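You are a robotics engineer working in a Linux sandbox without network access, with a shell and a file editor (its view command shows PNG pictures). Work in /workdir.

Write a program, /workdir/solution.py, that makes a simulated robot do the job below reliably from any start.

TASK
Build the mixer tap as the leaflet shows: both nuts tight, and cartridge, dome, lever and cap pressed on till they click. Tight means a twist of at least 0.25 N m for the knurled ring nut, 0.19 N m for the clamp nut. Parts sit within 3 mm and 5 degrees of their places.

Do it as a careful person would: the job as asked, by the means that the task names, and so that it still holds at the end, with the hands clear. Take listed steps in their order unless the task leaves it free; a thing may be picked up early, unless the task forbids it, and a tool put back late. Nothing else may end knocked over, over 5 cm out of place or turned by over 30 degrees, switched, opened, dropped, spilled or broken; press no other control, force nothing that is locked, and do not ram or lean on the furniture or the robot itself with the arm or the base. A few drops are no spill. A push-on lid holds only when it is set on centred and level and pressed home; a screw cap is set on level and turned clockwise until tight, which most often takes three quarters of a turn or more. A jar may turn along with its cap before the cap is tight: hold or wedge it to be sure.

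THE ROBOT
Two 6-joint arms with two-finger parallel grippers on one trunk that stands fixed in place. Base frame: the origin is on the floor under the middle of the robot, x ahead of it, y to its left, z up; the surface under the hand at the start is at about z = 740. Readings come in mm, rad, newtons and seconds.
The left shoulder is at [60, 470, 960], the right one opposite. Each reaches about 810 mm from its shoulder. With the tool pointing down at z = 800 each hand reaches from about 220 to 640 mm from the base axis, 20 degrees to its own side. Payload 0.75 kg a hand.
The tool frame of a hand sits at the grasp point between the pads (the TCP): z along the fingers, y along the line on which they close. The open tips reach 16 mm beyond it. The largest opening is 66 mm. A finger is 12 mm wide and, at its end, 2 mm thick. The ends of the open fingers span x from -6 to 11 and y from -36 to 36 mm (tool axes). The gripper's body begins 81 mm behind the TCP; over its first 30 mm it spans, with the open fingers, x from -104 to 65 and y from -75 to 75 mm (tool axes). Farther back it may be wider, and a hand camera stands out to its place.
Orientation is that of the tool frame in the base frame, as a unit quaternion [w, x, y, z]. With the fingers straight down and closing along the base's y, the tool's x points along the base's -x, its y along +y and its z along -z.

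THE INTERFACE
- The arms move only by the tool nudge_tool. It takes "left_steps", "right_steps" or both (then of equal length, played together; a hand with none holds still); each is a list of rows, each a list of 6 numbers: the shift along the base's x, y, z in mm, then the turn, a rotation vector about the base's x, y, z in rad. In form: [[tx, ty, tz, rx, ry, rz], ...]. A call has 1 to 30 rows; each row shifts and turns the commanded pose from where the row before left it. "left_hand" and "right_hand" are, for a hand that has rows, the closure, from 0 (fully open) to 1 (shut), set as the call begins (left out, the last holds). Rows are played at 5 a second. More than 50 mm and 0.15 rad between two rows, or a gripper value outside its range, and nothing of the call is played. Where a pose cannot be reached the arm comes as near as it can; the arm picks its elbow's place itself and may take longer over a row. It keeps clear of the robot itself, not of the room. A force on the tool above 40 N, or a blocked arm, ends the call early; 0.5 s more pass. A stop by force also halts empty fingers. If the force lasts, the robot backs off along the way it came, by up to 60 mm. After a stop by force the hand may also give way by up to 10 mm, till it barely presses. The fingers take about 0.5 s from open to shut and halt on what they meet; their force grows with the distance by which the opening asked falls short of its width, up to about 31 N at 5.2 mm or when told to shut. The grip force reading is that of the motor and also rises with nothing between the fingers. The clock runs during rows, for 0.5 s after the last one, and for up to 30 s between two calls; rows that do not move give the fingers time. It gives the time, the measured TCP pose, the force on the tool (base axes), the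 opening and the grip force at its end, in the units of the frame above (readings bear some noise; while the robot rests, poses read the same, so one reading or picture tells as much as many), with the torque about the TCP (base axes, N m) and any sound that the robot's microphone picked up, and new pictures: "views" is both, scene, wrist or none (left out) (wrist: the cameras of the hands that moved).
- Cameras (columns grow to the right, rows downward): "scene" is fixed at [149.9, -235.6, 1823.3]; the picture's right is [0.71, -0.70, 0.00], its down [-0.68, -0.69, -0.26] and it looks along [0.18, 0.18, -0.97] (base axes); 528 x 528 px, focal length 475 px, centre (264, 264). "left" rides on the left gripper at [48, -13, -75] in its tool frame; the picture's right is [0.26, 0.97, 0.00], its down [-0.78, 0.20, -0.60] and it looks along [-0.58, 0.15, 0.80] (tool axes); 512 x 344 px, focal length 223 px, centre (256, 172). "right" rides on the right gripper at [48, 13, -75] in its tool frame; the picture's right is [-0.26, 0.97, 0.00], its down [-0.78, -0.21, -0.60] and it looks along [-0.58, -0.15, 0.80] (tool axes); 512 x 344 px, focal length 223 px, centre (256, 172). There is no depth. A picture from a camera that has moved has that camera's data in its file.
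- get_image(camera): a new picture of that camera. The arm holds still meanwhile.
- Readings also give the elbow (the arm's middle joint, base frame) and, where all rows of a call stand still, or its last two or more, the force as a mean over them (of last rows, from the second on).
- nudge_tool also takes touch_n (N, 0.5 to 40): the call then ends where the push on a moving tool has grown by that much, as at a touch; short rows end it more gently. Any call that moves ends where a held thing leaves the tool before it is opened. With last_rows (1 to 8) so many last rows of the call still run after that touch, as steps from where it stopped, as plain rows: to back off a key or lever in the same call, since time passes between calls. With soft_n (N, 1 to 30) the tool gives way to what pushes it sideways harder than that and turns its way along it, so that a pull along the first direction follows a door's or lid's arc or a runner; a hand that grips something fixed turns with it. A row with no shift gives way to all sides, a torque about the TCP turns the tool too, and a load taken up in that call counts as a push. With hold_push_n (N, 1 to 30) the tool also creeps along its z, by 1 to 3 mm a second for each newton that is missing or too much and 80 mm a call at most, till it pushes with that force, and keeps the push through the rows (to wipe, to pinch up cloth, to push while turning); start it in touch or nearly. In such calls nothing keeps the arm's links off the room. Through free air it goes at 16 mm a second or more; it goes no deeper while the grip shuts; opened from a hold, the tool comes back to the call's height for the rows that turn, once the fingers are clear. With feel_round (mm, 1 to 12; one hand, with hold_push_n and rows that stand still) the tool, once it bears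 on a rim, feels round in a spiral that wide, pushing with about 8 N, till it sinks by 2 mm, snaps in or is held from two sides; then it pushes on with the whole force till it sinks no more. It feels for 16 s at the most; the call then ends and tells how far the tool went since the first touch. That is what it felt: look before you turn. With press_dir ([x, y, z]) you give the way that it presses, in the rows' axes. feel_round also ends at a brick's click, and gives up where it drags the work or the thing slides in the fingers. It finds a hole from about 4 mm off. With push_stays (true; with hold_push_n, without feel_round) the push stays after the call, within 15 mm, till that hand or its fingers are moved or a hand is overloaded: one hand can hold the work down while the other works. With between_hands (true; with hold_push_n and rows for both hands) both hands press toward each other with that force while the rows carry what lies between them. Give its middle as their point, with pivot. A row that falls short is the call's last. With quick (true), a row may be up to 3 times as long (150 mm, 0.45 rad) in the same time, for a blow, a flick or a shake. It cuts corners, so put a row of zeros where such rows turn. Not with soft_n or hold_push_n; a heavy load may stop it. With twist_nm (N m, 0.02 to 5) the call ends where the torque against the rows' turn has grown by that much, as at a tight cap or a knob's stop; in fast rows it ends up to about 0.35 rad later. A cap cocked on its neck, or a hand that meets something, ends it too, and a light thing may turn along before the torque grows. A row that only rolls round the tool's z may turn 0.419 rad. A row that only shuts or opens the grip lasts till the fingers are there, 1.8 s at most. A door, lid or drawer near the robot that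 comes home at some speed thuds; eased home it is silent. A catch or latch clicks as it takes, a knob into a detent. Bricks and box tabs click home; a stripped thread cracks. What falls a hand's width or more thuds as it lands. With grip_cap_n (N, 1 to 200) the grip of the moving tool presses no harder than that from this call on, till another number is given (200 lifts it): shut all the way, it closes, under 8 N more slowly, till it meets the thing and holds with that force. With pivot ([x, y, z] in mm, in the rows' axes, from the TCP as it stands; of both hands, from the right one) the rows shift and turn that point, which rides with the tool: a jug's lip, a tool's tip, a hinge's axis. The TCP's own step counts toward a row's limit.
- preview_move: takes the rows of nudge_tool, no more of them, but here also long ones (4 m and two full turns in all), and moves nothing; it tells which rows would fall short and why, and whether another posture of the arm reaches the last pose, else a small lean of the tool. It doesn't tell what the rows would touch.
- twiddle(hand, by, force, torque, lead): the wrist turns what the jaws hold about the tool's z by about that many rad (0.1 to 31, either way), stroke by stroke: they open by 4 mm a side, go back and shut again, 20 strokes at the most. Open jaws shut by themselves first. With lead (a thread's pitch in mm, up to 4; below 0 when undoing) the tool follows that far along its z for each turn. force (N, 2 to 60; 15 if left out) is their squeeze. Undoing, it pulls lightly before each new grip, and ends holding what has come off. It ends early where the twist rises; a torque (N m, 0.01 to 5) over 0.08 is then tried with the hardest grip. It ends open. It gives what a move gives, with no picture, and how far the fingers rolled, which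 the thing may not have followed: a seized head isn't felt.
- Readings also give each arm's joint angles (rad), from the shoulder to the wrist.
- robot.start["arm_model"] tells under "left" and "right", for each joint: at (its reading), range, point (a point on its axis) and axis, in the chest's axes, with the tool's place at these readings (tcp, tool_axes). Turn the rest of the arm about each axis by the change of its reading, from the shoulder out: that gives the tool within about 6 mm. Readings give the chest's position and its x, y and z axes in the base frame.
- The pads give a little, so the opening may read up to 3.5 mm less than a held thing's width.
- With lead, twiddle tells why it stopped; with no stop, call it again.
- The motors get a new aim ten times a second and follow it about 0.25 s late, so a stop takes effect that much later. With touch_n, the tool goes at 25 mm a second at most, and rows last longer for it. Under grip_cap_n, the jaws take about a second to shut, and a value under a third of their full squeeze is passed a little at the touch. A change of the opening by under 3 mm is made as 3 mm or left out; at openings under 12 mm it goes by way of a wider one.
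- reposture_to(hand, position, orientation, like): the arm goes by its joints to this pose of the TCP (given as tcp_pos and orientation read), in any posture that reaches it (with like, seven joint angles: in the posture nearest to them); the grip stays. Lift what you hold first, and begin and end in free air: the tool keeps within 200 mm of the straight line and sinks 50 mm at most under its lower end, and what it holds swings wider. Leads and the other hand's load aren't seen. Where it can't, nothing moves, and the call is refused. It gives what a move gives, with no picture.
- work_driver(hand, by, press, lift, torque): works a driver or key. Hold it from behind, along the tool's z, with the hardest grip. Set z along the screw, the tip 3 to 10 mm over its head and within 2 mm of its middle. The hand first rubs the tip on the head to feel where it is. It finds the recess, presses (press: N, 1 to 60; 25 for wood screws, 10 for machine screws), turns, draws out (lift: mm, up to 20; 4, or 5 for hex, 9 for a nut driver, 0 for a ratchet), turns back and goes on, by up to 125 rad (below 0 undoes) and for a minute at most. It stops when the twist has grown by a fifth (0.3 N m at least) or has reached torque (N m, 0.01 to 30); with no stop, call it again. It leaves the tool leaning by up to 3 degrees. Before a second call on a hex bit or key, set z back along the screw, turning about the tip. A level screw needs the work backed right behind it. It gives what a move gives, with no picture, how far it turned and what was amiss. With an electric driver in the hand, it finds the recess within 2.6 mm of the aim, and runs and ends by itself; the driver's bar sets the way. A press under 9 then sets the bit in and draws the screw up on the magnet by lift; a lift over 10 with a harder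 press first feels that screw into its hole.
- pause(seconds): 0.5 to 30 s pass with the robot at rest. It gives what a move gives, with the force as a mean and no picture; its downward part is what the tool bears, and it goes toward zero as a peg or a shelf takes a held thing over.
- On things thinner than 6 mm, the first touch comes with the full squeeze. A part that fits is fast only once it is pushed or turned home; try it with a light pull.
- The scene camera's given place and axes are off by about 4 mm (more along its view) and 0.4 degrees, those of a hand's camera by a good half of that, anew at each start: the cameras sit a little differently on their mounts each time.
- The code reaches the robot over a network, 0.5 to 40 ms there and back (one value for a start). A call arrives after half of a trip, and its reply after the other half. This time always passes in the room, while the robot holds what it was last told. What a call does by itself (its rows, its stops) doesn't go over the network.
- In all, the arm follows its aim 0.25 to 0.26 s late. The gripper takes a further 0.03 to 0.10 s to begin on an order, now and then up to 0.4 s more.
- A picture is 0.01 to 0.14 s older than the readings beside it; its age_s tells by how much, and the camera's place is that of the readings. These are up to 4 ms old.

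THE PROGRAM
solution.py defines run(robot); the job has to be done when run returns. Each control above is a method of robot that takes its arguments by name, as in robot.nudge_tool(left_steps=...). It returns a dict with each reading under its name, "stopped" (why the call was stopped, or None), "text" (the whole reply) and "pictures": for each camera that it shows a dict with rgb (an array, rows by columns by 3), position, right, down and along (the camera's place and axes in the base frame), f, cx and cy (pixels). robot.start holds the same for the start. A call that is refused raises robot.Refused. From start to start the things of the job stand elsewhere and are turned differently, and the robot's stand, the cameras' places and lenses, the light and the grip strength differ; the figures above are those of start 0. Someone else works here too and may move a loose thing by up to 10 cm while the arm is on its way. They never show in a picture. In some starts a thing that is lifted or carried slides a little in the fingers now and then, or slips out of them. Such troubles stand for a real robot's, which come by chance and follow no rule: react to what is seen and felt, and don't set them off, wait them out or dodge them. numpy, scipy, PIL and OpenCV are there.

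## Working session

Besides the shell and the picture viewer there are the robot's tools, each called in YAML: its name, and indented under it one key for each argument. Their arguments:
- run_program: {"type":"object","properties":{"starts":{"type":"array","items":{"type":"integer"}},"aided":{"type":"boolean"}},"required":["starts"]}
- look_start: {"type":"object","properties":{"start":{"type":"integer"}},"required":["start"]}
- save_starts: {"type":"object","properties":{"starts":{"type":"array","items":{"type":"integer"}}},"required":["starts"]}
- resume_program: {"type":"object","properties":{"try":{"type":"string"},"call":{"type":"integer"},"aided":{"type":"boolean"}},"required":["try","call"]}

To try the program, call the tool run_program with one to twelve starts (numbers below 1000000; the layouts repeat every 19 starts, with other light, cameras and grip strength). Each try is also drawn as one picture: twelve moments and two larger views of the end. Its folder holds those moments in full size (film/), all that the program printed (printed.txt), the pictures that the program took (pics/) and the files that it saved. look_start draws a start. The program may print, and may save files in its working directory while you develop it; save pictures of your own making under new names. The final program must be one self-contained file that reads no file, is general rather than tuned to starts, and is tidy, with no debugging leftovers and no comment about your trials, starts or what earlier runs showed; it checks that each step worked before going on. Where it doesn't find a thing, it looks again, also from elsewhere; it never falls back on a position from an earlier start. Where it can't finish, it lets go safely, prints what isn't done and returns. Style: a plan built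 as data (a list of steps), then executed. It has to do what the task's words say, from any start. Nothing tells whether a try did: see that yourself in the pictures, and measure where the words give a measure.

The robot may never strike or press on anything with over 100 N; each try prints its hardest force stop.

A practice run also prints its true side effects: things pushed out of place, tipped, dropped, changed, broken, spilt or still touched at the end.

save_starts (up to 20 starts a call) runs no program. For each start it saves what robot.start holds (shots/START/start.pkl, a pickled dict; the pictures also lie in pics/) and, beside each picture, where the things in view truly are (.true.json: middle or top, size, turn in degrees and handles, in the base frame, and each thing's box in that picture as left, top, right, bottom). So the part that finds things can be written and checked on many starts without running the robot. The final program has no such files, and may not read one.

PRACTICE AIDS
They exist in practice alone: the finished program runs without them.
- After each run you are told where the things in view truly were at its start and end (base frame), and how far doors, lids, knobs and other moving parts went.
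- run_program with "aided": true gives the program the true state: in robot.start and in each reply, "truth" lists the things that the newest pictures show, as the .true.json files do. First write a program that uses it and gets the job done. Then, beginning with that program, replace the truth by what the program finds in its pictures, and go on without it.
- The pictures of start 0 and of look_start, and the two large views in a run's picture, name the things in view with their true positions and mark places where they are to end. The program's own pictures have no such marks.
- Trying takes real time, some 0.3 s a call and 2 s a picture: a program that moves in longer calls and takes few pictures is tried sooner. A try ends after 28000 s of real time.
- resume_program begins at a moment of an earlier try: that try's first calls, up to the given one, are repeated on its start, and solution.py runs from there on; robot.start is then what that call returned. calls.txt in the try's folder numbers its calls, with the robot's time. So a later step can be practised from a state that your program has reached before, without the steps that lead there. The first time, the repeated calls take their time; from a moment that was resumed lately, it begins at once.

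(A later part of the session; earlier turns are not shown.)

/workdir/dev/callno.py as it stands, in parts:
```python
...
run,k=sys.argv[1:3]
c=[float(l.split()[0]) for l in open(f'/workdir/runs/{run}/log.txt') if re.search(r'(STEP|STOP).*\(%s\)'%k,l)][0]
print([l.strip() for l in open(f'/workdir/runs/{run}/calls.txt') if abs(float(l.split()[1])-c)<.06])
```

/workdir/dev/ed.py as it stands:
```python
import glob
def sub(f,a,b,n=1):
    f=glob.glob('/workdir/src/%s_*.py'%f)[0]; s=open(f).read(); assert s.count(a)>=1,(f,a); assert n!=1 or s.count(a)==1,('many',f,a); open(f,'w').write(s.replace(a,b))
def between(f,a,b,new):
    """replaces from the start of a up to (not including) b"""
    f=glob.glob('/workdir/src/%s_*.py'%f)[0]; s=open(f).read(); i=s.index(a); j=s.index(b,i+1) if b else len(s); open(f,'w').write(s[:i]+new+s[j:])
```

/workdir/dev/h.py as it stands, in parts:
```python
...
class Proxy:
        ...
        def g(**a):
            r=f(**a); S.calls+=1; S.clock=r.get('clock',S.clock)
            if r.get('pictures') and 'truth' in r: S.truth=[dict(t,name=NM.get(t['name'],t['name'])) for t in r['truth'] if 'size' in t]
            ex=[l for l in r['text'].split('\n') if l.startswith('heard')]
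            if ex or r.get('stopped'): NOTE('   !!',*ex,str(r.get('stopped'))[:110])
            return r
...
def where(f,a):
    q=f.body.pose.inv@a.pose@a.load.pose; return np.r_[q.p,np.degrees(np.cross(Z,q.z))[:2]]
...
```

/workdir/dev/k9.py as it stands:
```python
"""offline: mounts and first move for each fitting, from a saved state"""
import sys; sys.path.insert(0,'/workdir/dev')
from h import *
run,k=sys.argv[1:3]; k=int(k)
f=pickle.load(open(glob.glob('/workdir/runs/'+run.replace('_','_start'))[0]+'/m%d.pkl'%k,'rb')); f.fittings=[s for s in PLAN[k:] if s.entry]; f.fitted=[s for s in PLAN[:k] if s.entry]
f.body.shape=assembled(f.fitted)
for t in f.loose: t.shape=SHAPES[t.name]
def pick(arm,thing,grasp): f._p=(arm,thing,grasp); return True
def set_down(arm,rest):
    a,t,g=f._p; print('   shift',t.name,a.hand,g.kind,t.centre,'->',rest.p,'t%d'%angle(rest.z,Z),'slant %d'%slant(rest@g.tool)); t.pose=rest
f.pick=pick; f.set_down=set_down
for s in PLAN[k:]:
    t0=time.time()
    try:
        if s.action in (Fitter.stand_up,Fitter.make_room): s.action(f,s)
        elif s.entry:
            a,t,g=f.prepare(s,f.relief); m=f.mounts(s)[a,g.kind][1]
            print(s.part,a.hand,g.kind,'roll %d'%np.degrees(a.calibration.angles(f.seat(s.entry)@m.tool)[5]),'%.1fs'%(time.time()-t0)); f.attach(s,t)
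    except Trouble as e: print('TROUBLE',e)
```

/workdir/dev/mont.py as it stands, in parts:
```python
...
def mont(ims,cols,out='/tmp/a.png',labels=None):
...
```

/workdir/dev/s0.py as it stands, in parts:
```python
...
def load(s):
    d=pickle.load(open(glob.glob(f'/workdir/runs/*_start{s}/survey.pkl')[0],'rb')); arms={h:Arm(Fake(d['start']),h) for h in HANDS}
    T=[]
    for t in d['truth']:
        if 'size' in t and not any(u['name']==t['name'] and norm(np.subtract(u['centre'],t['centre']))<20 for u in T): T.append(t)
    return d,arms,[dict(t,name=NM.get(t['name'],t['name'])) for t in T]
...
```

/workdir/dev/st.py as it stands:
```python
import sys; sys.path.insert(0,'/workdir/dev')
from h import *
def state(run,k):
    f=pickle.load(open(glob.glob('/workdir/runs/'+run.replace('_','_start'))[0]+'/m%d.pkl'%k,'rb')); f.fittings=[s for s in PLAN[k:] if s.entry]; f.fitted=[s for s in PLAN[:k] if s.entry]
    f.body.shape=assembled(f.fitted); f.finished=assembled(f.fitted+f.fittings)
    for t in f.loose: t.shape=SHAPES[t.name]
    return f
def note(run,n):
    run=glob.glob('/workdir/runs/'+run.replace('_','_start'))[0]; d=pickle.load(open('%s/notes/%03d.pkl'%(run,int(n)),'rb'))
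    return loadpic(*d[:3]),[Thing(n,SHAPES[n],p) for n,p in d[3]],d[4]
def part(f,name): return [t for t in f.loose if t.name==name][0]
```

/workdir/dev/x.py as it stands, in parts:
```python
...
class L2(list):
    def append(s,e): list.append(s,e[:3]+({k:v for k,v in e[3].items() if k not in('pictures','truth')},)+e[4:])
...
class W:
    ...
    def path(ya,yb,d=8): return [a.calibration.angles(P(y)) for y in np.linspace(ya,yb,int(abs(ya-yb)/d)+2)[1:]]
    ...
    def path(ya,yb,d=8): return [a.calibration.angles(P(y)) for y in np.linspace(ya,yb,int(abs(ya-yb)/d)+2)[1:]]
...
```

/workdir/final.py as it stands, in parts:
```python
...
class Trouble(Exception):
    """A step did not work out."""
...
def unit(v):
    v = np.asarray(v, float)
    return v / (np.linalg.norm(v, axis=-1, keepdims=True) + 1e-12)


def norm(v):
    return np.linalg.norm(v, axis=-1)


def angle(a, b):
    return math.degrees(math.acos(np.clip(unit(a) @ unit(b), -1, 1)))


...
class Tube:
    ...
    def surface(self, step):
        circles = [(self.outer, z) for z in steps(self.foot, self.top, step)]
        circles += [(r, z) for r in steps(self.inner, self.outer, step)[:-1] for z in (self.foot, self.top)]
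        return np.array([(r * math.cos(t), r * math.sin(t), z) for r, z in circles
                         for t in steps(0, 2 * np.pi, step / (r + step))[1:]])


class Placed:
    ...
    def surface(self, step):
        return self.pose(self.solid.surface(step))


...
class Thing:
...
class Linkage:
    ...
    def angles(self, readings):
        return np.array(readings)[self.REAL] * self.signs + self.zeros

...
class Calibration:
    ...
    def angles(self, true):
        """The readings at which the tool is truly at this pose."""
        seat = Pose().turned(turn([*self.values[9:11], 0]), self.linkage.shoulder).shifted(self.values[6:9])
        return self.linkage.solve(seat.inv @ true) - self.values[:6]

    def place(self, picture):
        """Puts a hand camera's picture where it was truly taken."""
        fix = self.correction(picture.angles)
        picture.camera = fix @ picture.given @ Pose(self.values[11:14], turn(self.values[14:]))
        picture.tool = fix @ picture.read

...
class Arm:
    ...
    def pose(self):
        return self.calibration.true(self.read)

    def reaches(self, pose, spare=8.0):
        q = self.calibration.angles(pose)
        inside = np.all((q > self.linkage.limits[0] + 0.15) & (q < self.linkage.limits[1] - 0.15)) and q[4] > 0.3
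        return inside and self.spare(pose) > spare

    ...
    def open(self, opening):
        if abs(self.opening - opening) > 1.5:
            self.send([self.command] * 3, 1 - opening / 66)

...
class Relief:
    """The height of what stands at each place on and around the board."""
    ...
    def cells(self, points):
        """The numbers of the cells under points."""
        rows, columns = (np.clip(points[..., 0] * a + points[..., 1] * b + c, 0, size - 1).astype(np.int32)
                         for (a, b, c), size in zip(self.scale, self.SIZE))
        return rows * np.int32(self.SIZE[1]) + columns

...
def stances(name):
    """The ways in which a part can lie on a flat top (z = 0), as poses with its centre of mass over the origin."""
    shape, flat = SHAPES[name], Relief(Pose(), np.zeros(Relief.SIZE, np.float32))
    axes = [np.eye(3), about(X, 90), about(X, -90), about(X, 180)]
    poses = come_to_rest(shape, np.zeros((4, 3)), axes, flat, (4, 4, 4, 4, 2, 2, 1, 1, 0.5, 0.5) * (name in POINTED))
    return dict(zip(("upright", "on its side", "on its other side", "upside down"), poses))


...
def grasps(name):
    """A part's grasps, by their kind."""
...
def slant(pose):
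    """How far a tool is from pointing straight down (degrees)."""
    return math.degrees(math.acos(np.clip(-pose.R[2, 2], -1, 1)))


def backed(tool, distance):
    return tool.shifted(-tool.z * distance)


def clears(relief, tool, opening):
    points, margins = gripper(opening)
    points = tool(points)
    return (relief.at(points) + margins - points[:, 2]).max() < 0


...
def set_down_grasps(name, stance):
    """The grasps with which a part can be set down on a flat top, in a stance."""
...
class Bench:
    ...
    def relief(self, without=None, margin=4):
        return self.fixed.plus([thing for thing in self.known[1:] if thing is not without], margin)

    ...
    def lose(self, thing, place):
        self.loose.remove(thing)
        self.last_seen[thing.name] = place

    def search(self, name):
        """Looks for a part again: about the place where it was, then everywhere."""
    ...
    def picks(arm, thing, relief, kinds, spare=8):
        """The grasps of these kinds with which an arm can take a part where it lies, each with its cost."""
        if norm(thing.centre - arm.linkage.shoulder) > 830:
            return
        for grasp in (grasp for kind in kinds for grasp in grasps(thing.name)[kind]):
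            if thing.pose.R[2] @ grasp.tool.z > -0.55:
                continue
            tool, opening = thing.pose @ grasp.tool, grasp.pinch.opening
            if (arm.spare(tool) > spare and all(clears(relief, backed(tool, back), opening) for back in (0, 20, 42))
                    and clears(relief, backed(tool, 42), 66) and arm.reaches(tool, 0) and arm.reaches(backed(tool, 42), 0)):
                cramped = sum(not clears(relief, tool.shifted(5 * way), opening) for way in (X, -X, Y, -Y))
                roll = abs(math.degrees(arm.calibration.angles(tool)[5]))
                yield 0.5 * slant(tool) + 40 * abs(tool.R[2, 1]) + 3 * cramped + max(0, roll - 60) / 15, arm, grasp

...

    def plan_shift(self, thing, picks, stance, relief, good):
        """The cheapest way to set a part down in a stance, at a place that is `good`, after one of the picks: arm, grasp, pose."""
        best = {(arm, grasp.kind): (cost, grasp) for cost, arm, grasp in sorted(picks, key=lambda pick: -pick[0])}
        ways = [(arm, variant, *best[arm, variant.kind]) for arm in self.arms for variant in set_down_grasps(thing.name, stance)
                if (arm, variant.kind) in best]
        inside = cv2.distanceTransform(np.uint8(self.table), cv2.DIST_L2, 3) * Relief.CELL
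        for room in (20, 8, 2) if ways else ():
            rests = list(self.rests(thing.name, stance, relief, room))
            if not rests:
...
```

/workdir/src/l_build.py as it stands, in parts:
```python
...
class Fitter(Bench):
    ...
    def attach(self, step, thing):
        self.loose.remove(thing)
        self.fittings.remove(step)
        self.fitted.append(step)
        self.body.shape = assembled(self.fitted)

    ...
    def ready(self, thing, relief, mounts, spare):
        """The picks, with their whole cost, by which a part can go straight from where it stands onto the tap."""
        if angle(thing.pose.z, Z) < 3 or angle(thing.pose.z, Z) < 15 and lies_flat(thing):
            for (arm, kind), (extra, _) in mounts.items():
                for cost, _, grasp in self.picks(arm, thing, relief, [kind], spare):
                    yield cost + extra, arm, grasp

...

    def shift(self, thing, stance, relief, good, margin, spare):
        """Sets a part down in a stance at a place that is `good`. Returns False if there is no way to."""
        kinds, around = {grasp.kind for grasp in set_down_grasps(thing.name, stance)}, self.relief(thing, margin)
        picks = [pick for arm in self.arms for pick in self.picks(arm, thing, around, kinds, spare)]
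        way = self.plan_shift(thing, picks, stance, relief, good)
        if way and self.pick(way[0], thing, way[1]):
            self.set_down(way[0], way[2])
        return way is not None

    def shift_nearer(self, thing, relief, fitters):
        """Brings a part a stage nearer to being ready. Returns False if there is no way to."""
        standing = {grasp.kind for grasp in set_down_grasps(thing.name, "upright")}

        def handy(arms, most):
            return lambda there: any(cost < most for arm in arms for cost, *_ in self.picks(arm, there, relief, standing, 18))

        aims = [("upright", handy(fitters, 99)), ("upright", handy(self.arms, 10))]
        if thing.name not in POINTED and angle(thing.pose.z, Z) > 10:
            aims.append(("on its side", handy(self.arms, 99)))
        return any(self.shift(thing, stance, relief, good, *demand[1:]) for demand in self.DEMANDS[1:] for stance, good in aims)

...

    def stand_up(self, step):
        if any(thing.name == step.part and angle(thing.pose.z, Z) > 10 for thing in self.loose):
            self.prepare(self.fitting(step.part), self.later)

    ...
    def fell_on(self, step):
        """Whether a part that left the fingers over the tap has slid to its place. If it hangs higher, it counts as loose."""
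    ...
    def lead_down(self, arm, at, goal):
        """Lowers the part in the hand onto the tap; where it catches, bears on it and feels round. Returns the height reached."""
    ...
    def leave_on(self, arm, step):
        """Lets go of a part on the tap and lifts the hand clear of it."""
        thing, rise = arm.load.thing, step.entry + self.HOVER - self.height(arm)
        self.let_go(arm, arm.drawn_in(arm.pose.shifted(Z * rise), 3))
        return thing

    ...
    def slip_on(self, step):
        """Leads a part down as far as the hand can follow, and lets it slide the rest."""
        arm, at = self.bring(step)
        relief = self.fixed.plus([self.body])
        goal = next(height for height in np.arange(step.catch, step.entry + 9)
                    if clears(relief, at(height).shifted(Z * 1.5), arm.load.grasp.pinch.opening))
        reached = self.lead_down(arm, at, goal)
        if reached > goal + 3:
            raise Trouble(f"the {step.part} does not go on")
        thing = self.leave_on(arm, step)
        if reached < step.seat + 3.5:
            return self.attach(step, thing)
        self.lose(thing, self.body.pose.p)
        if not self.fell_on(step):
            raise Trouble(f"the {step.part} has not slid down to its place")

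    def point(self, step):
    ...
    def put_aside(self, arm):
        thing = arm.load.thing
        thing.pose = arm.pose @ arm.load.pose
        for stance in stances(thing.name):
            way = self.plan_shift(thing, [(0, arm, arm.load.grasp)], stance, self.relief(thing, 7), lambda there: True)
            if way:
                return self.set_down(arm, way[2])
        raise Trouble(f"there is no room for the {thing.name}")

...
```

View /tmp/a.png

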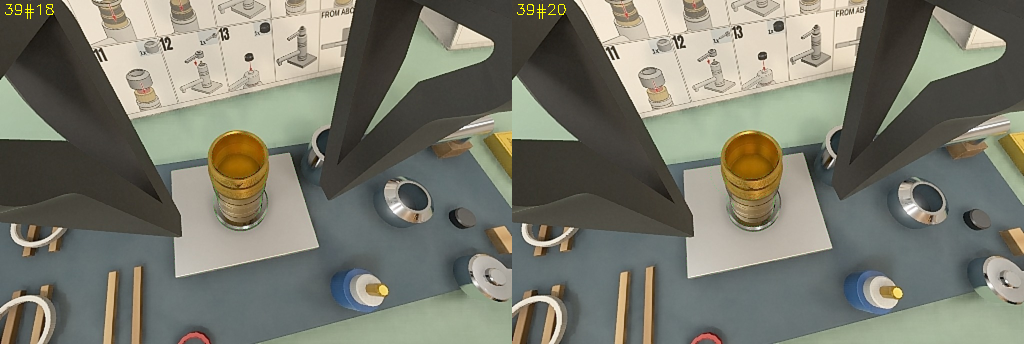

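```bash
cd /workdir/dev; export OMP_NUM_THREADS=1 OPENBLAS_NUM_THREADS=1; cat > /tmp/e3.py <<'E'
import sys; sys.path.insert(0,'/workdir/dev')
from ed import *
sub('g','''        q = self.calibration.angles(pose)
        inside = np.all((q > self.linkage.limits[0] + 0.15) & (q < self.linkage.limits[1] - 0.15)) and q[4] > 0.3
''','''        q, margin = self.calibration.angles(pose), 0.06 + 0.005 * spare
        inside = np.all((q > self.linkage.limits[0] + margin) & (q < self.linkage.limits[1] - margin)) and q[4] > 0.3
''')
sub('k','arm.reaches(tool, 0) and arm.reaches(backed(tool, 42), 0)):','arm.reaches(tool, spare) and arm.reaches(backed(tool, 42), 0)):')
sub('l','''        reached = self.lead_down(arm, at, goal)
        if reached > goal + 3:
            raise Trouble(f"the {step.part} does not go on")
        thing = self.leave_on(arm, step)
        if reached < step.seat + 3.5:
            return self.attach(step, thing)
        self.lose(thing, self.body.pose.p)
        if not self.fell_on(step):
            raise Trouble(f"the {step.part} has not slid down to its place")
''','''        if self.lead_down(arm, at, goal) > goal + 3:
            raise Trouble(f"the {step.part} does not go on")
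        self.attach(step, self.leave_on(arm, step))
''')
sub('l','''        if thing.name not in POINTED and angle(thing.pose.z, Z) > 10:
            aims.append(("on its side", handy(self.arms, 99)))
''','''        if angle(thing.pose.z, Z) > 15:
            aims += [(stance, handy(self.arms, 99)) for stance in ("on its side", "on its other side")]
''')
E
python3 /tmp/e3.py; sed -i 's/^f=pickle.load.*/from st import state; f=state(run,k)/; /^f.body.shape=/d; /^for t in f.loose: t.shape/d' k9.py; cd /tmp/w; python3 /workdir/dev/k9.py 034_40 1 & python3 /workdir/dev/k9.py 034_41 1 > /tmp/o31; wait; cat /tmp/o31
```

```text
base seal right (0, 5, 0) roll -1 0.5s
   shift base ring right (0, 40, 0) [516.6  18.3 761.3] -> [ 313.6 -465.   740. ] t0 slant 40
base ring right (0, 5, 0) roll -4 0.7s
   shift slide ring left (0, 0, 0) [417.1 103.6 766.6] -> [304.2  99.  740. ] t0 slant 0
slide ring right (0, 15, 0) roll -4 0.9s
   shift limiter ring right (0, -45, 0) [ 355.  -181.   754.7] -> [ 314.9 -189.   740. ] t0 slant 44
   shift spout right (1, -90, 95) [ 627.3 -290.4  763. ] -> [ 346.6 -465.   768.1] t90 slant 7
   shift spout right (1, 90, 270) [ 313.9 -405.   763.1] -> [ 658.6 -466.4  768.1] t90 slant 4
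   shift spout right (0, -35, 75) [ 625.9 -406.5  763.1] -> [ 313.1 -480.5  743.3] t6 slant 34
spout right (0, 10, 90) roll -51 22.8s
   shift slide ring left (0, 0, 0) [517.3 102.8 766.6] -> [304.2  99.  740. ] t0 slant 0
slide ring right (0, 15, 0) roll -4 0.7s
   shift ring nut left (0, -25, 0) [369.1 221.3 757. ] -> [304.2  99.  740. ] t0 slant 24
ring nut right (0, 15, 0) roll -4 0.8s
cartridge right (0, -10, 0) roll 127 0.5s
   shift clamp nut left (0, 0, 0) [505.7 209.7 768.9] -> [316.2  99.  740. ] t0 slant 0
clamp nut right (0, 15, 0) roll -4 1.1s
limiter ring right (0, 10, 0) roll -4 0.3s
dome right (0, -10, 0) roll -136 0.5s
lever right (0, -10, 210) roll -168 0.7s
cap right (0, -10, 0) roll -136 0.6s
   shift cartridge right (1, 95, 0) [372.4 -61.9 773.4] -> [307.  -24.9 757.5] t90 slant 4
   shift cartridge left (1, 55, 0) [313.3  -1.7 757.5] -> [313.3  -1.7 740. ] t0 slant 54
base seal right (0, 0, 0) roll -6 0.5s
   shift base ring right (0, 25, 0) [514.4  25.7 761.4] -> [ 444.2 -242.3  756. ] t0 slant 24
base ring right (0, 0, 0) roll 5 0.8s
   shift slide ring left (0, 0, 0) [414.8 110.8 766.7] -> [301.8 106.3 740. ] t0 slant 0
slide ring right (0, -15, 0) roll 88 0.7s
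   shift dome right (0, -25, 0) [ 344.3 -133.   767.6] -> [ 432.2 -242.3  756. ] t0 slant 25
spout right (0, -5, 270) roll 124 0.2s
   shift slide ring left (0, 0, 0) [515.  110.4 766.6] -> [301.8 106.3 740. ] t0 slant 0
slide ring right (0, -15, 0) roll 88 0.5s
   shift ring nut left (0, 0, 0) [405.6 232.6 761.9] -> [301.8 106.3 740. ] t0 slant 0
ring nut right (0, -15, 0) roll 88 0.7s
cartridge right (0, 5, 0) roll 6 0.3s
   shift clamp nut left (0, -30, 0) [497.5 251.4 763.4] -> [313.9 130.3 740. ] t0 slant 30
clamp nut right (0, -20, 0) roll 88 0.6s
   shift limiter ring right (0, -35, 0) [ 352.3 -235.   755.4] -> [ 312.2 -229.7  740. ] t0 slant 35
limiter ring right (0, 5, 0) roll 6 0.6s
dome right (0, 5, 0) roll 6 0.3s
lever right (0, -5, 195) roll -158 0.5s
TROUBLE there is no way to take hold of the cap
```

```bash
cd /tmp/w; export OMP_NUM_THREADS=1 OPENBLAS_NUM_THREADS=1; cat > /tmp/t.py <<'E'
import sys; sys.path.insert(0,'/workdir/dev')
from st import *
f=state('034_41',1); t=part(f,'cap'); print(t.pose.p,t.pose.z,t.centre)
for st in stances('cap'): print(st,sorted({g.kind[1] for g in set_down_grasps('cap',st)}))
for mg in (4,1):
    print(mg,sorted({(g.kind[1]) for a in f.arms for c,_,g in f.picks(a,t,f.relief(t,mg),grasps(t.name),1)}))
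rel=f.relief(t,1)
im=np.repeat(np.clip((rel.heights[...,None]-735)*4,0,255),3,-1).astype(np.uint8); im[f.table==0,2]|=128
im.reshape(-1,3)[rel.cells(t.pose(t.shape.surface(2)))]=(255,0,0)
a=cv2.resize(im[::-1,::-1],None,fx=1.5,fy=1.5,interpolation=cv2.INTER_NEAREST)
f=state('034_40',1); rel=f.relief(None,1)
im=np.repeat(np.clip((rel.heights[...,None]-735)*4,0,255),3,-1).astype(np.uint8); im[f.table==0,2]|=128
b=cv2.resize(im[::-1,::-1],None,fx=1.5,fy=1.5,interpolation=cv2.INTER_NEAREST)
mont([a,b],2)
E
python3 /tmp/t.py
```

```text
[ 481.8 -461.9  750.5] [ 0. -0. -1.] [ 481.8 -461.9  744.5]
upright [-45, -40, -35, -30, -25, -20, -15, -10, -5, 0, 5, 10, 15, 20, 25, 30, 35, 40, 45, 50, 55]
on its side [-140, -135, -130, -125, -120, -115, -110, -105, -100, -95, -90, -85, -80, -75, -70, -65, -60, -55, -50, -45, -40, -35, 40, 45, 50, 55, 60, 65, 70, 75, 80, 85, 90, 95, 100, 105, 110, 115, 120, 125, 130, 135, 140, 145]
on its other side [-140, -135, -130, -125, -120, -115, -110, -105, -100, -95, -90, -85, -80, -75, -70, -65, -60, -55, -50, -45, -40, -35, 40, 45, 50, 55, 60, 65, 70, 75, 80, 85, 90, 95, 100, 105, 110, 115, 120, 125, 130, 135, 140, 145]
upside down [-175, -170, -165, -160, -155, -150, -145, -140, -135, -130, -125, 135, 140, 145, 150, 155, 160, 165, 170, 175, 180]
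4 [-175, -170, -165, -160, -155, 160, 165, 170, 175, 180]
1 [-175, -170, -165, -160, -155, 160, 165, 170, 175, 180]
```

View /tmp/a.png

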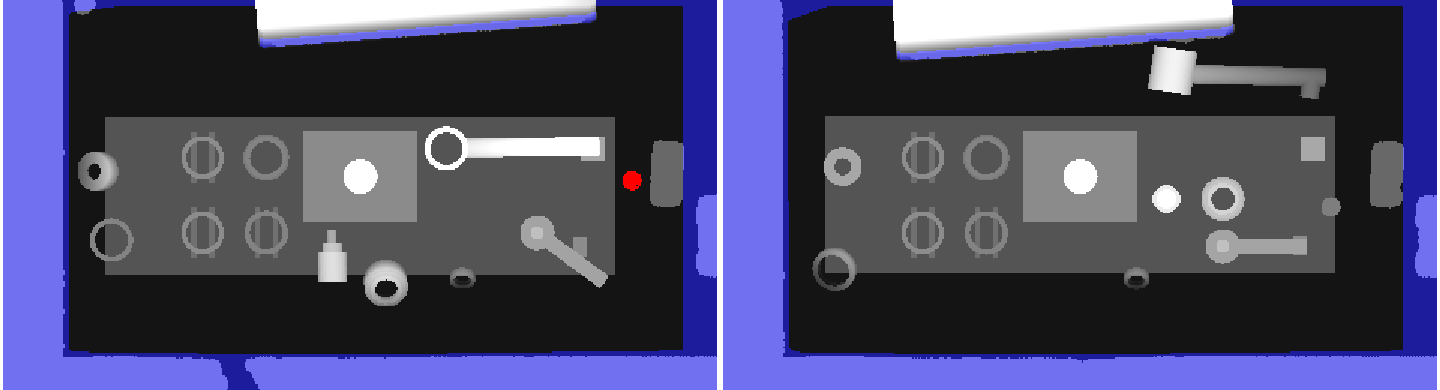

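```bash
cd /workdir/dev; export OMP_NUM_THREADS=1 OPENBLAS_NUM_THREADS=1; cat > /tmp/e4.py <<'E'
import sys; sys.path.insert(0,'/workdir/dev')
from ed import *
between('k','    def plan_shift(',None,'''    def ways_down(self, thing, picks, stance, relief, good):
        """Ways to set a part down in a stance, at a place that is `good`, after one of the picks: arm, grasp, pose.

        They come cheapest first, one for each arm and kind of grasp.
        """
        best = {(arm, grasp.kind): (cost, grasp) for cost, arm, grasp in sorted(picks, key=lambda pick: -pick[0])}
        inside = cv2.distanceTransform(np.uint8(self.table), cv2.DIST_L2, 3) * Relief.CELL
        for room in (20, 8, 2):
            ways = [(arm, variant, *best[arm, variant.kind]) for arm in self.arms for variant in set_down_grasps(thing.name, stance)
                    if (arm, variant.kind) in best]
            rests = list(self.rests(thing.name, stance, relief, room)) if ways else []
            if not rests:
                continue
            origins, axes = np.array([rest.p for rest in rests]), np.array([rest.R for rest in rests])
            centres = origins + axes @ thing.shape.centre
            toll = norm(centres - thing.centre) / 60 + np.maximum(0, 55 - inside.take(relief.cells(centres))) / 4
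            costs = np.empty((len(ways), len(rests)), np.float32)
            for row, (arm, variant, cost, _) in zip(costs, ways):
                reach = norm(origins + axes @ backed(variant.tool, arm.linkage.hand).p - arm.linkage.shoulder)
                roll = (axes @ variant.tool.R[:, 0] * unit(origins - arm.linkage.shoulder)).sum(1)
                row[:] = (cost + toll + 0.3 * slant(rests[0] @ variant.tool) + 2 * roll
                          + np.where((reach < arm.linkage.upper + arm.linkage.fore - 20) & (reach > 220), 0, np.inf))
            verdict = functools.cache(lambda rest: good(Thing(thing.name, thing.shape, rest)))
            for index in np.argsort(costs, None)[:min(np.isfinite(costs).sum(), 200000)].tolist():
                (arm, variant, _, grasp), rest = ways[index // len(rests)], rests[index % len(rests)]
                if (arm, grasp.kind) in best and verdict(rest):
                    tool = rest @ variant.tool
                    if all(clears(relief, pose, opening) and arm.reaches(pose)
                           for pose, opening in ((tool, min(66, grasp.pinch.opening + 6)), (backed(tool, 42), 66))):
                        del best[arm, grasp.kind]
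                        yield arm, grasp, tool @ grasp.tool.inv
''')
between('l','    def shift(self','    def stand_up(','''    def shift(self, thing, stances_, relief, good, margin, spare):
        """Sets a part down in one of the stances, at a place that is `good`. Returns False if there is no way to."""
        picks = [pick for arm in self.arms for pick in self.picks(arm, thing, self.relief(thing, margin), grasps(thing.name), spare)]
        for stance in stances_:
            for arm, grasp, rest in self.ways_down(thing, picks, stance, relief, good):
                if self.pick(arm, thing, grasp):
                    self.set_down(arm, rest)
                return True
        return False

    def shift_nearer(self, thing, relief, good):
        """Makes the first of the fewest shifts that bring a part to a `good` place. Returns False if there is no way to."""
        every = [(0, arm, variants[0]) for arm in self.arms for variants in grasps(thing.name).values()]
        tilt, stances_ = angle(thing.pose.z, Z), ["upright"]
        for _ in range(3):
            useful = {(arm, grasp.kind) for stance in stances_ for arm, grasp, _ in self.ways_down(thing, every, stance, relief, good)}
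            stances_ = list(stances(thing.name))[:1 if tilt < 15 else 4 if tilt > 120 else 2 + (thing.name in POINTED)]

            def good(there, useful=useful):
                return any(any(self.picks(arm, there, relief, [kind], 18)) for arm, kind in useful)

            if any(self.shift(thing, stances_, relief, good, margin, spare) for _, margin, spare in self.DEMANDS[1:]):
                return True
        return False

    def prepare(self, step, around):
        """Shifts a part till it is ready to be fitted, given the relief `around` it. Returns the pick: arm, part, grasp."""
        options = self.mounts(step)
        least = min(cost for cost, _ in options.values())
        for _ in range(8):
            things = [thing for thing in self.loose if thing.name == step.part] or [self.search(step.part)]
            reliefs = {thing: around(thing, 7) for thing in things}
            for slack, margin, spare in self.DEMANDS:
                mounts = {key: option for key, option in options.items() if option[0] < max(least, 17) + slack}
                picks = [(*pick, thing) for thing in things for pick in self.ready(thing, around(thing, margin), mounts, spare)]
                if picks:
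                    _, arm, grasp, thing = min(picks, key=lambda pick: pick[0])
                    return arm, thing, grasp
                aims = {thing: lambda there, relief=relief: any(self.ready(there, relief, mounts, 18)) for thing, relief in reliefs.items()}
                if any(self.shift(thing, ["upright"], reliefs[thing], aims[thing], margin, spare) for thing in things):
                    break
            else:
                if not any(self.shift_nearer(thing, reliefs[thing], aims[thing]) for thing in things):
                    self.lose(things[0], things[0].centre)
                    raise Trouble(f"there is no way to take hold of the {step.part}")
        raise Trouble(f"the {step.part} could not be set ready")

''')
sub('l','''            way = self.plan_shift(thing, [(0, arm, arm.load.grasp)], stance, self.relief(thing, 7), lambda there: True)
            if way:
                return self.set_down(arm, way[2])
''','''            for *_, rest in self.ways_down(thing, [(0, arm, arm.load.grasp)], stance, self.relief(thing, 7), lambda there: True):
                return self.set_down(arm, rest)
''')
E
python3 /tmp/e4.py; cd /tmp/w; python3 /workdir/dev/k9.py 034_40 1 | grep -A0 "spout\|TROUB" & python3 /workdir/dev/k9.py 034_41 1 > /tmp/o31; wait; grep "cap\|cartr\|TROUB" /tmp/o31
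```

```text
   shift spout right (1, -90, 100) [ 627.3 -290.4  763. ] -> [271.5 147.  768.1] t90 slant 11
   shift spout left (0, -35, 90) [304.2  87.  763.1] -> [304.6  78.5 743.3] t6 slant 36
spout right (0, -10, 255) roll 143 6.9s
   shift cartridge right (1, 95, 0) [372.4 -61.9 773.4] -> [307.  -24.9 757.5] t90 slant 4
   shift cartridge left (1, 55, 0) [313.3  -1.7 757.5] -> [313.3  -1.7 740. ] t0 slant 54
cartridge right (0, 5, 0) roll 6 0.4s
   shift cap right (0, 180, 0) [ 481.8 -461.9  744.5] -> [ 467.4 -410.5  766.5] t179 slant 0
   shift cap right (0, 145, 0) [ 467.4 -410.5  760.5] -> [ 461.6 -408.9  768. ] t90 slant 54
   shift cap right (0, 55, 0) [ 467.4 -410.5  768. ] -> [ 467.4 -410.5  756. ] t0 slant 54
cap right (0, 5, 0) roll 6 184.7s
```

```bash
cd /tmp/w; export OMP_NUM_THREADS=1 OPENBLAS_NUM_THREADS=1; python3 - <<'E'
import sys; sys.path.insert(0,'/workdir/dev')
from ed import *
sub('k','def ways_down(self, thing, picks, stance, relief, good):','def ways_down(self, thing, picks, stance, relief, good, rooms=(20, 8, 2), most=2000):')
sub('k','''        for room in (20, 8, 2):
            ways =''','''        verdict = functools.cache(lambda rest: good(Thing(thing.name, thing.shape, rest)))
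        for room in rooms:
            ways =''')
sub('k','''            verdict = functools.cache(lambda rest: good(Thing(thing.name, thing.shape, rest)))
            for index''','''            for index''')
sub('k','''            if not rests:
                continue
''','''            if not rests:
                continue
            rests = [rests[k] for k in np.random.default_rng(0).permutation(len(rests))[:most]]
''')
sub('k','''        They come cheapest first, one for each arm and kind of grasp.
''','''        They come cheapest first, one for each arm and kind of grasp. Of the places with room, `most` are tried.
''')
sub('l','''            useful = {(arm, grasp.kind) for stance in stances_ for arm, grasp, _ in self.ways_down(thing, every, stance, relief, good)}
''','''            useful = {(arm, grasp.kind) for stance in stances_
                      for arm, grasp, _ in self.ways_down(thing, every, stance, relief, good, rooms=[6], most=250)}
''')
E
python3 /workdir/dev/k9.py 034_40 1 | grep -A0 "spout\|TROUB" & python3 /workdir/dev/k9.py 034_41 1 > /tmp/o31; wait; grep "cap\|cartr\|TROUB" /tmp/o31
```

```text
   shift spout right (1, -90, 100) [ 627.3 -290.4  763. ] -> [271.5 147.  768.1] t90 slant 11
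   shift spout left (0, -35, 90) [304.2  87.  763.1] -> [304.6  78.5 743.3] t6 slant 36
spout right (0, -10, 255) roll 143 3.8s
   shift cartridge right (1, 95, 0) [372.4 -61.9 773.4] -> [307.  -24.9 757.5] t90 slant 4
   shift cartridge left (1, 55, 0) [313.3  -1.7 757.5] -> [313.3  -1.7 740. ] t0 slant 54
cartridge right (0, 5, 0) roll 6 0.5s
   shift cap right (0, 180, 0) [ 481.8 -461.9  744.5] -> [ 467.4 -410.5  766.5] t179 slant 0
   shift cap right (0, 145, 0) [ 467.4 -410.5  760.5] -> [ 473.7 -396.9  768. ] t90 slant 54
   shift cap right (0, 55, 0) [ 479.4 -398.5  768. ] -> [ 467.4 -398.5  756. ] t0 slant 54
cap right (0, 5, 0) roll 6 15.5s
```

```bash
cd /workdir
cat > dev/lg.py <<'E'
"""lg.py run [pattern]: short digest of the logs of a run"""
import sys,glob,re
pat=sys.argv[2] if len(sys.argv)>2 else r'TROUBLE|CRASH|Error|searched|sought|!!(?! heard: snap| stopped in row \d+ \(\w+ hand\): the torque)'
for d in sorted(glob.glob('/workdir/runs/%s*'%sys.argv[1].replace('_','_start'))):
    L=open(d+'/log.txt').read().splitlines(); step=''; print('==',d.split('/')[-1],'end',L[-1][:60])
    for l in L:
        if ' STEP ' in l: step=re.search(r'\((\d+)\)',l)[1]
        if re.search(pat,l): print('  (%s)'%step,l[:150])
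E
```

```text
(no output)
```

run_program:
  starts: [38,40,41,44,49]
  aided: true

```text
start 38: the program ran to its end; ended at 1282 s after 836 calls; force stops 0; side effects: none; picture: runs/035_start38/film.png
truly, at the start (base frame, mm): base seal middle [366.0, 76.0, 765.0], turned -90.0 degrees; base ring middle [325.0, -28.0, 762.0], turned 146.0 degrees; slide ring middle [366.0, 161.0, 766.0], turned -90.0 degrees; swivel spout middle [580.0, -307.0, 761.0], turned 88.0 degrees; slide ring middle [466.0, 161.0, 766.0], turned -90.0 degrees; limiter ring middle [386.0, -169.0, 760.0], turned -84.0 degrees; knurled ring nut middle [313.0, 279.0, 757.0], turned 123.0 degrees; tap cartridge middle [408.0, -366.0, 773.0], turned 178.0 degrees; clamp nut middle [438.0, 303.0, 761.0], turned 111.0 degrees; dome cover middle [300.0, -117.0, 768.0], turned 166.0 degrees; mixer lever middle [348.0, -283.0, 769.0], turned 0.0 degrees; lever cap middle [301.0, -187.0, 753.0], turned -45.0 degrees; tap body middle [441.0, -49.0, 820.0], turned -90.0 degrees; tap parts board middle [416.0, -49.0, 760.0], turned -90.0 degrees
truly, at the end (base frame, mm): base seal middle [442.0, -49.0, 772.0], turned -107.0 degrees; base ring middle [441.0, -49.0, 781.0], turned 159.0 degrees; slide ring middle [366.0, 161.0, 766.0], turned -90.0 degrees; swivel spout middle [589.0, -236.0, 761.0], turned -91.0 degrees; slide ring middle [441.0, -49.0, 790.0], turned 46.0 degrees; limiter ring middle [386.0, -169.0, 760.0], turned -84.0 degrees; knurled ring nut middle [313.0, 279.0, 757.0], turned 123.0 degrees; tap cartridge middle [422.0, -358.0, 790.0], turned -131.0 degrees; clamp nut middle [438.0, 303.0, 761.0], turned 111.0 degrees; dome cover middle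 [431.0, -229.0, 772.0], turned -161.0 degrees; mixer lever middle [348.0, -283.0, 769.0], turned 0.0 degrees; lever cap middle [301.0, -187.0, 753.0], turned -45.0 degrees; brown mailer left inner wall middle [358.0, -533.0, 741.0], turned to 0.0 degrees (shut 90.0, open 0.0); brown mailer left wall top middle [358.0, -567.0, 741.0], turned to 0.0 degrees (shut 90.0, open 0.0); brown mailer left front ear middle [269.0, -611.0, 741.0], turned to -0.0 degrees (shut 90.0, open 0.0); fudge box middle [446.0, -462.0, 749.0], turned -3.0 degrees
truly, parts that move: brown mailer left inner wall turns from 90 (shut) to 0 (open) degrees: 0 at the start, 0 to 0 on the way, 0 at the end; brown mailer left wall top turns from 90 (shut) to 0 (open) degrees: 0 at the start, 0 to 0 on the way, 0 at the end; brown mailer left front ear turns from 90 (shut) to 0 (open) degrees: -0 at the start, -0 to -0 on the way, -0 at the end; brown mailer left outer wall turns from 90 (shut) to 0 (open) degrees: -0 at the start, -0 to -0 on the way, -0 at the end
fit the spout: the spout could not be set ready
fit the spout: the spout could not be set ready
fit the spout: the spout could not be set ready
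fit the spout: the spout could not be set ready
not done: fit the spout; fit the upper slide ring; start the ring nut; point the spout to the front; tighten the ring nut; set the cartridge in; click the cartridge home; start the clamp nut; tighten the clamp nut; fit the limiter ring; set the dome on; click the dome home; set the lever on; click the lever home; set the cap on; click the cap home; take the hands away
clock 1282 cpu 152 calls 836

start 40: the program ran to its end; ended at 1551 s after 772 calls; force stops 0; side effects: none; picture: runs/035_start40/film.png
truly, at the start (base frame, mm): base seal middle [416.0, 26.0, 765.0], turned -90.0 degrees; base ring middle [516.0, 26.0, 762.0], turned -90.0 degrees; slide ring middle [416.0, 111.0, 766.0], turned -90.0 degrees; swivel spout middle [620.0, -309.0, 761.0], turned 80.0 degrees; slide ring middle [516.0, 111.0, 766.0], turned -90.0 degrees; limiter ring middle [355.0, -174.0, 755.0], turned -112.0 degrees; knurled ring nut middle [367.0, 229.0, 758.0], turned 103.0 degrees; tap cartridge middle [461.0, -214.0, 790.0], turned -90.0 degrees; clamp nut middle [504.0, 218.0, 766.0], turned -47.0 degrees; dome cover middle [461.0, -289.0, 772.0], turned -90.0 degrees; mixer lever middle [398.0, -333.0, 769.0], turned 0.0 degrees; lever cap middle [450.0, -433.0, 761.0], turned 7.0 degrees; tap body middle [491.0, -99.0, 820.0], turned -90.0 degrees; tap parts board middle [466.0, -99.0, 760.0], turned -90.0 degrees
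truly, at the end (base frame, mm): base seal middle [494.0, -98.0, 772.0], turned -132.0 degrees; base ring middle [493.0, -98.0, 781.0], turned -168.0 degrees; swivel spout middle [407.0, -95.0, 825.0], turned -92.0 degrees; slide ring middle [494.0, -98.0, 790.0], turned -150.0 degrees; knurled ring nut middle [493.0, -98.0, 863.0], turned 22.0 degrees; clamp nut middle [493.0, -98.0, 883.0], turned -122.0 degrees; dome cover middle [493.0, -98.0, 886.0], turned 135.0 degrees; mixer lever middle [449.0, -97.0, 921.0], turned -91.0 degrees; lever cap middle [493.0, -97.0, 935.0], turned 112.0 degrees; brown mailer left inner wall middle [408.0, -583.0, 741.0], turned to 0.0 degrees (shut 90.0, open 0.0); brown mailer left front ear middle [319.0, -661.0, 741.0], turned to -0.0 degrees (shut 90.0, open 0.0); brown mailer left wall top middle [408.0, -617.0, 741.0], turned to 0.0 degrees (shut 90.0, open 0.0); fudge box middle [496.0, -512.0, 749.0], turned -3.0 degrees; brown mailer left outer wall middle [408.0, -652.0, 741.0], turned to -0.0 degrees (shut 90.0, open 0.0)
truly, parts that move: brown mailer left inner wall turns from 90 (shut) to 0 (open) degrees: 0 at the start, 0 to 0 on the way, 0 at the end; brown mailer left front ear turns from 90 (shut) to 0 (open) degrees: -0 at the start, -0 to -0 on the way, -0 at the end; brown mailer left wall top turns from 90 (shut) to 0 (open) degrees: 0 at the start, 0 to 0 on the way, 0 at the end; brown mailer left outer wall turns from 90 (shut) to 0 (open) degrees: -0 at the start, -0 to -0 on the way, -0 at the end; brown mailer left lid wing turns from 90 (shut) to 0 (open) degrees: 0 at the start, 0 to 0 on the way, 0 at the end; brown mailer left back ear turns from 90 (shut) to 0 (open) degrees: 0 at the start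, 0 to 0 on the way, 0 at the end
start the ring nut: the right arm was stopped: stopped in row 7 (right hand): the held thing left the tool; the commanded pose is now the measured one
the tap is built
clock 1550 cpu 124 calls 772

start 41: the program ran to its end; ended at 1337 s after 682 calls; force stops 0; side effects: none; picture: runs/035_start41/film.png
truly, at the start (base frame, mm): base seal middle [416.0, 26.0, 765.0], turned -90.0 degrees; base ring middle [516.0, 26.0, 762.0], turned -90.0 degrees; slide ring middle [416.0, 111.0, 766.0], turned -90.0 degrees; swivel spout middle [528.0, -300.0, 787.0], turned 0.0 degrees; slide ring middle [516.0, 111.0, 766.0], turned -90.0 degrees; limiter ring middle [355.0, -235.0, 755.0], turned -83.0 degrees; knurled ring nut middle [406.0, 233.0, 762.0], turned 97.0 degrees; tap cartridge middle [385.0, -62.0, 773.0], turned -18.0 degrees; clamp nut middle [498.0, 250.0, 762.0], turned -75.0 degrees; dome cover middle [346.0, -134.0, 767.0], turned -46.0 degrees; mixer lever middle [390.0, -370.0, 769.0], turned -36.0 degrees; lever cap middle [486.0, -461.0, 745.0], turned 177.0 degrees; tap body middle [491.0, -99.0, 820.0], turned -90.0 degrees; tap parts board middle [466.0, -99.0, 760.0], turned -90.0 degrees
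truly, at the end (base frame, mm): base ring middle [491.0, -99.0, 781.0], turned -58.0 degrees; swivel spout middle [405.0, -97.0, 825.0], turned -92.0 degrees; knurled ring nut middle [491.0, -99.0, 863.0], turned 28.0 degrees; clamp nut middle [491.0, -99.0, 883.0], turned -5.0 degrees; dome cover middle [491.0, -99.0, 886.0], turned -56.0 degrees; mixer lever middle [447.0, -99.0, 921.0], turned -90.0 degrees; lever cap middle [491.0, -99.0, 935.0], turned -45.0 degrees; cup divider middle [493.0, 534.0, 806.0], turned -90.0 degrees; brown mailer left inner wall middle [408.0, -583.0, 741.0], turned to 0.0 degrees (shut 90.0, open 0.0); brown mailer left front ear middle [319.0, -661.0, 741.0], turned to -0.0 degrees (shut 90.0, open 0.0); brown mailer left wall top middle [408.0, -617.0, 741.0], turned to 0.0 degrees (shut 90.0, open 0.0); fudge box middle [496.0, -512.0, 749.0], turned -3.0 degrees; brown mailer left outer wall middle [408.0, -652.0, 741.0], turned to -0.0 degrees (shut 90.0, open 0.0)
truly, parts that move: brown mailer left inner wall turns from 90 (shut) to 0 (open) degrees: 0 at the start, 0 to 0 on the way, 0 at the end; brown mailer left front ear turns from 90 (shut) to 0 (open) degrees: -0 at the start, -0 to -0 on the way, -0 at the end; brown mailer left wall top turns from 90 (shut) to 0 (open) degrees: 0 at the start, 0 to 0 on the way, 0 at the end; brown mailer left outer wall turns from 90 (shut) to 0 (open) degrees: -0 at the start, -0 to -0 on the way, -0 at the end; brown mailer left back ear turns from 90 (shut) to 0 (open) degrees: 0 at the start, 0 to 0 on the way, 0 at the end; brown mailer left lid wing turns from 90 (shut) to 0 (open) degrees: 0 at the start, 0 to 0 on the way, 0 at the end
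the tap is built
clock 1337 cpu 112 calls 682

start 44: the program ran to its end; ended at 484 s after 243 calls; force stops 2, the hardest at 45 N; side effects: mt seal on the floor; picture: runs/035_start44/film.png
truly, at the start (base frame, mm): base seal middle [416.0, 76.0, 765.0], turned -90.0 degrees; base ring middle [371.0, -6.0, 762.0], turned 152.0 degrees; slide ring middle [416.0, 161.0, 766.0], turned -90.0 degrees; swivel spout middle [553.0, -265.0, 787.0], turned -5.0 degrees; slide ring middle [516.0, 161.0, 766.0], turned -90.0 degrees; limiter ring middle [458.0, -304.0, 760.0], turned -28.0 degrees; knurled ring nut middle [412.0, 270.0, 762.0], turned 71.0 degrees; tap cartridge middle [389.0, -93.0, 774.0], turned 69.0 degrees; clamp nut middle [561.0, 241.0, 766.0], turned -81.0 degrees; dome cover middle [461.0, -239.0, 772.0], turned -90.0 degrees; mixer lever middle [325.0, -210.0, 755.0], turned -157.0 degrees; lever cap middle [414.0, -398.0, 753.0], turned -151.0 degrees; tap body middle [491.0, -49.0, 820.0], turned -90.0 degrees; tap parts board middle [466.0, -49.0, 760.0], turned -90.0 degrees; fudge box middle [496.0, -462.0, 749.0], turned -3.0 degrees; brown mailer left inner wall middle [408.0, -533.0, 741.0], turned to 0.0 degrees (shut 90.0, open 0.0)
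truly, at the end (base frame, mm): base seal middle [-546.0, -216.0, 2.0], turned -170.0 degrees; base ring middle [371.0, -6.0, 762.0], turned 152.0 degrees; slide ring middle [416.0, 161.0, 766.0], turned -90.0 degrees; swivel spout middle [553.0, -265.0, 787.0], turned -5.0 degrees; slide ring middle [516.0, 161.0, 766.0], turned -90.0 degrees; limiter ring middle [458.0, -304.0, 760.0], turned -28.0 degrees; knurled ring nut middle [412.0, 270.0, 762.0], turned 71.0 degrees; tap cartridge middle [412.0, -179.0, 790.0], turned 154.0 degrees; clamp nut middle [561.0, 241.0, 766.0], turned -81.0 degrees; dome cover middle [461.0, -239.0, 772.0], turned -90.0 degrees; mixer lever middle [325.0, -210.0, 755.0], turned -157.0 degrees; lever cap middle [414.0, -398.0, 753.0], turned -151.0 degrees
truly, parts that move: brown mailer left inner wall turns from 90 (shut) to 0 (open) degrees: 0 at the start, 0 to 0 on the way, 0 at the end; brown mailer left front ear turns from 90 (shut) to 0 (open) degrees: -0 at the start, -0 to -0 on the way, -0 at the end; brown mailer left wall top turns from 90 (shut) to 0 (open) degrees: 0 at the start, 0 to 0 on the way, 0 at the end; brown mailer left outer wall turns from 90 (shut) to 0 (open) degrees: -0 at the start, -0 to -0 on the way, -0 at the end; brown mailer left back ear turns from 90 (shut) to 0 (open) degrees: 0 at the start, 0 to 0 on the way, 0 at the end
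fit the base seal: the seal has fallen off the tap
fit the base seal: the tap is not in sight
fit the base seal: the tap is not in sight
fit the base seal: the right arm was stopped: stopped in row 3 (right hand): the force on the tool passed its limit at 40 N (the readings are from after the stop); the commanded pose is now the measured one
not done: fit the base seal; fit the base ring; fit the lower slide ring; make room for the spout; fit the spout; fit the upper slide ring; start the ring nut; point the spout to the front; tighten the ring nut; set the cartridge in; click the cartridge home; start the clamp nut; tighten the clamp nut; fit the limiter ring; set the dome on; click the dome home; set the lever on; click the lever home; set the cap on; click the cap home; take the hands away
clock 484 cpu 65 calls 243

start 49: the program ran to its end; ended at 464 s after 220 calls; force stops 2, the hardest at 56 N; side effects: none; picture: runs/035_start49/film.png
truly, at the start (base frame, mm): base seal middle [416.0, 76.0, 765.0], turned -90.0 degrees; base ring middle [516.0, 76.0, 762.0], turned -90.0 degrees; slide ring middle [416.0, 161.0, 766.0], turned -90.0 degrees; swivel spout middle [562.0, -319.0, 772.0], turned 5.0 degrees; slide ring middle [516.0, 161.0, 766.0], turned -90.0 degrees; limiter ring middle [384.0, -64.0, 760.0], turned -65.0 degrees; knurled ring nut middle [416.0, 296.0, 760.0], turned 142.0 degrees; tap cartridge middle [461.0, -164.0, 790.0], turned -90.0 degrees; clamp nut middle [542.0, 237.0, 766.0], turned -45.0 degrees; dome cover middle [461.0, -239.0, 772.0], turned -90.0 degrees; mixer lever middle [337.0, -175.0, 760.0], turned -143.0 degrees; lever cap middle [371.0, -354.0, 761.0], turned -134.0 degrees; tap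 body middle [491.0, -49.0, 820.0], turned -90.0 degrees; tap parts board middle [466.0, -49.0, 760.0], turned -90.0 degrees; fudge box middle [496.0, -462.0, 749.0], turned -3.0 degrees
truly, at the end (base frame, mm): base ring middle [521.0, 62.0, 762.0], turned -90.0 degrees; slide ring middle [422.0, 148.0, 766.0], turned -90.0 degrees; swivel spout middle [565.0, -333.0, 772.0], turned 5.0 degrees; slide ring middle [522.0, 147.0, 766.0], turned -90.0 degrees; limiter ring middle [388.0, -77.0, 760.0], turned -65.0 degrees; knurled ring nut middle [447.0, 285.0, 759.0], turned 116.0 degrees; tap cartridge middle [464.0, -177.0, 790.0], turned -90.0 degrees; clamp nut middle [548.0, 223.0, 766.0], turned -46.0 degrees; dome cover middle [464.0, -252.0, 772.0], turned -90.0 degrees; mixer lever middle [326.0, -184.0, 754.0], turned -157.0 degrees; lever cap middle [372.0, -367.0, 761.0], turned -135.0 degrees; glass peg middle [651.0, 615.0, 815.0], turned -90.0 degrees; glass peg middle [651.0, 567.0, 815.0], turned -90.0 degrees; tap body middle [495.0, -62.0, 820.0], turned -90.0 degrees; tap parts board middle [470.0, -63.0, 760.0], turned -91.0 degrees; rack parts board middle [546.0, 949.0, 764.0], turned -90.0 degrees
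truly, parts that move: brown mailer left front ear turns from 90 (shut) to 0 (open) degrees: -0 at the start, -0 to -0 on the way, -0 at the end; brown mailer left inner wall turns from 90 (shut) to 0 (open) degrees: 0 at the start, 0 to 0 on the way, 0 at the end; brown mailer left wall top turns from 90 (shut) to 0 (open) degrees: 0 at the start, 0 to 0 on the way, 0 at the end; brown mailer left outer wall turns from 90 (shut) to 0 (open) degrees: -0 at the start, -0 to -0 on the way, -0 at the end
fit the base seal: the seal has fallen off the tap
fit the base seal: the left arm was stopped: stopped in row 4 (left hand): the arm was blocked; the commanded pose is now the measured one
fit the base seal: the left arm was stopped: stopped in row 10 (left hand): the force on the tool passed its limit at 56 N (the readings are from after the stop); the commanded pose is now the measured one
fit the base seal: the left arm was stopped: stopped in row 8 (left hand): the force on the tool passed its limit at 40 N (the readings are from after the stop); the commanded pose is now the measured one
not done: fit the base seal; fit the base ring; fit the lower slide ring; make room for the spout; fit the spout; fit the upper slide ring; start the ring nut; point the spout to the front; tighten the ring nut; set the cartridge in; click the cartridge home; start the clamp nut; tighten the clamp nut; fit the limiter ring; set the dome on; click the dome home; set the lever on; click the lever home; set the cap on; click the cap home; take the hands away
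clock 464 cpu 73 calls 220
```

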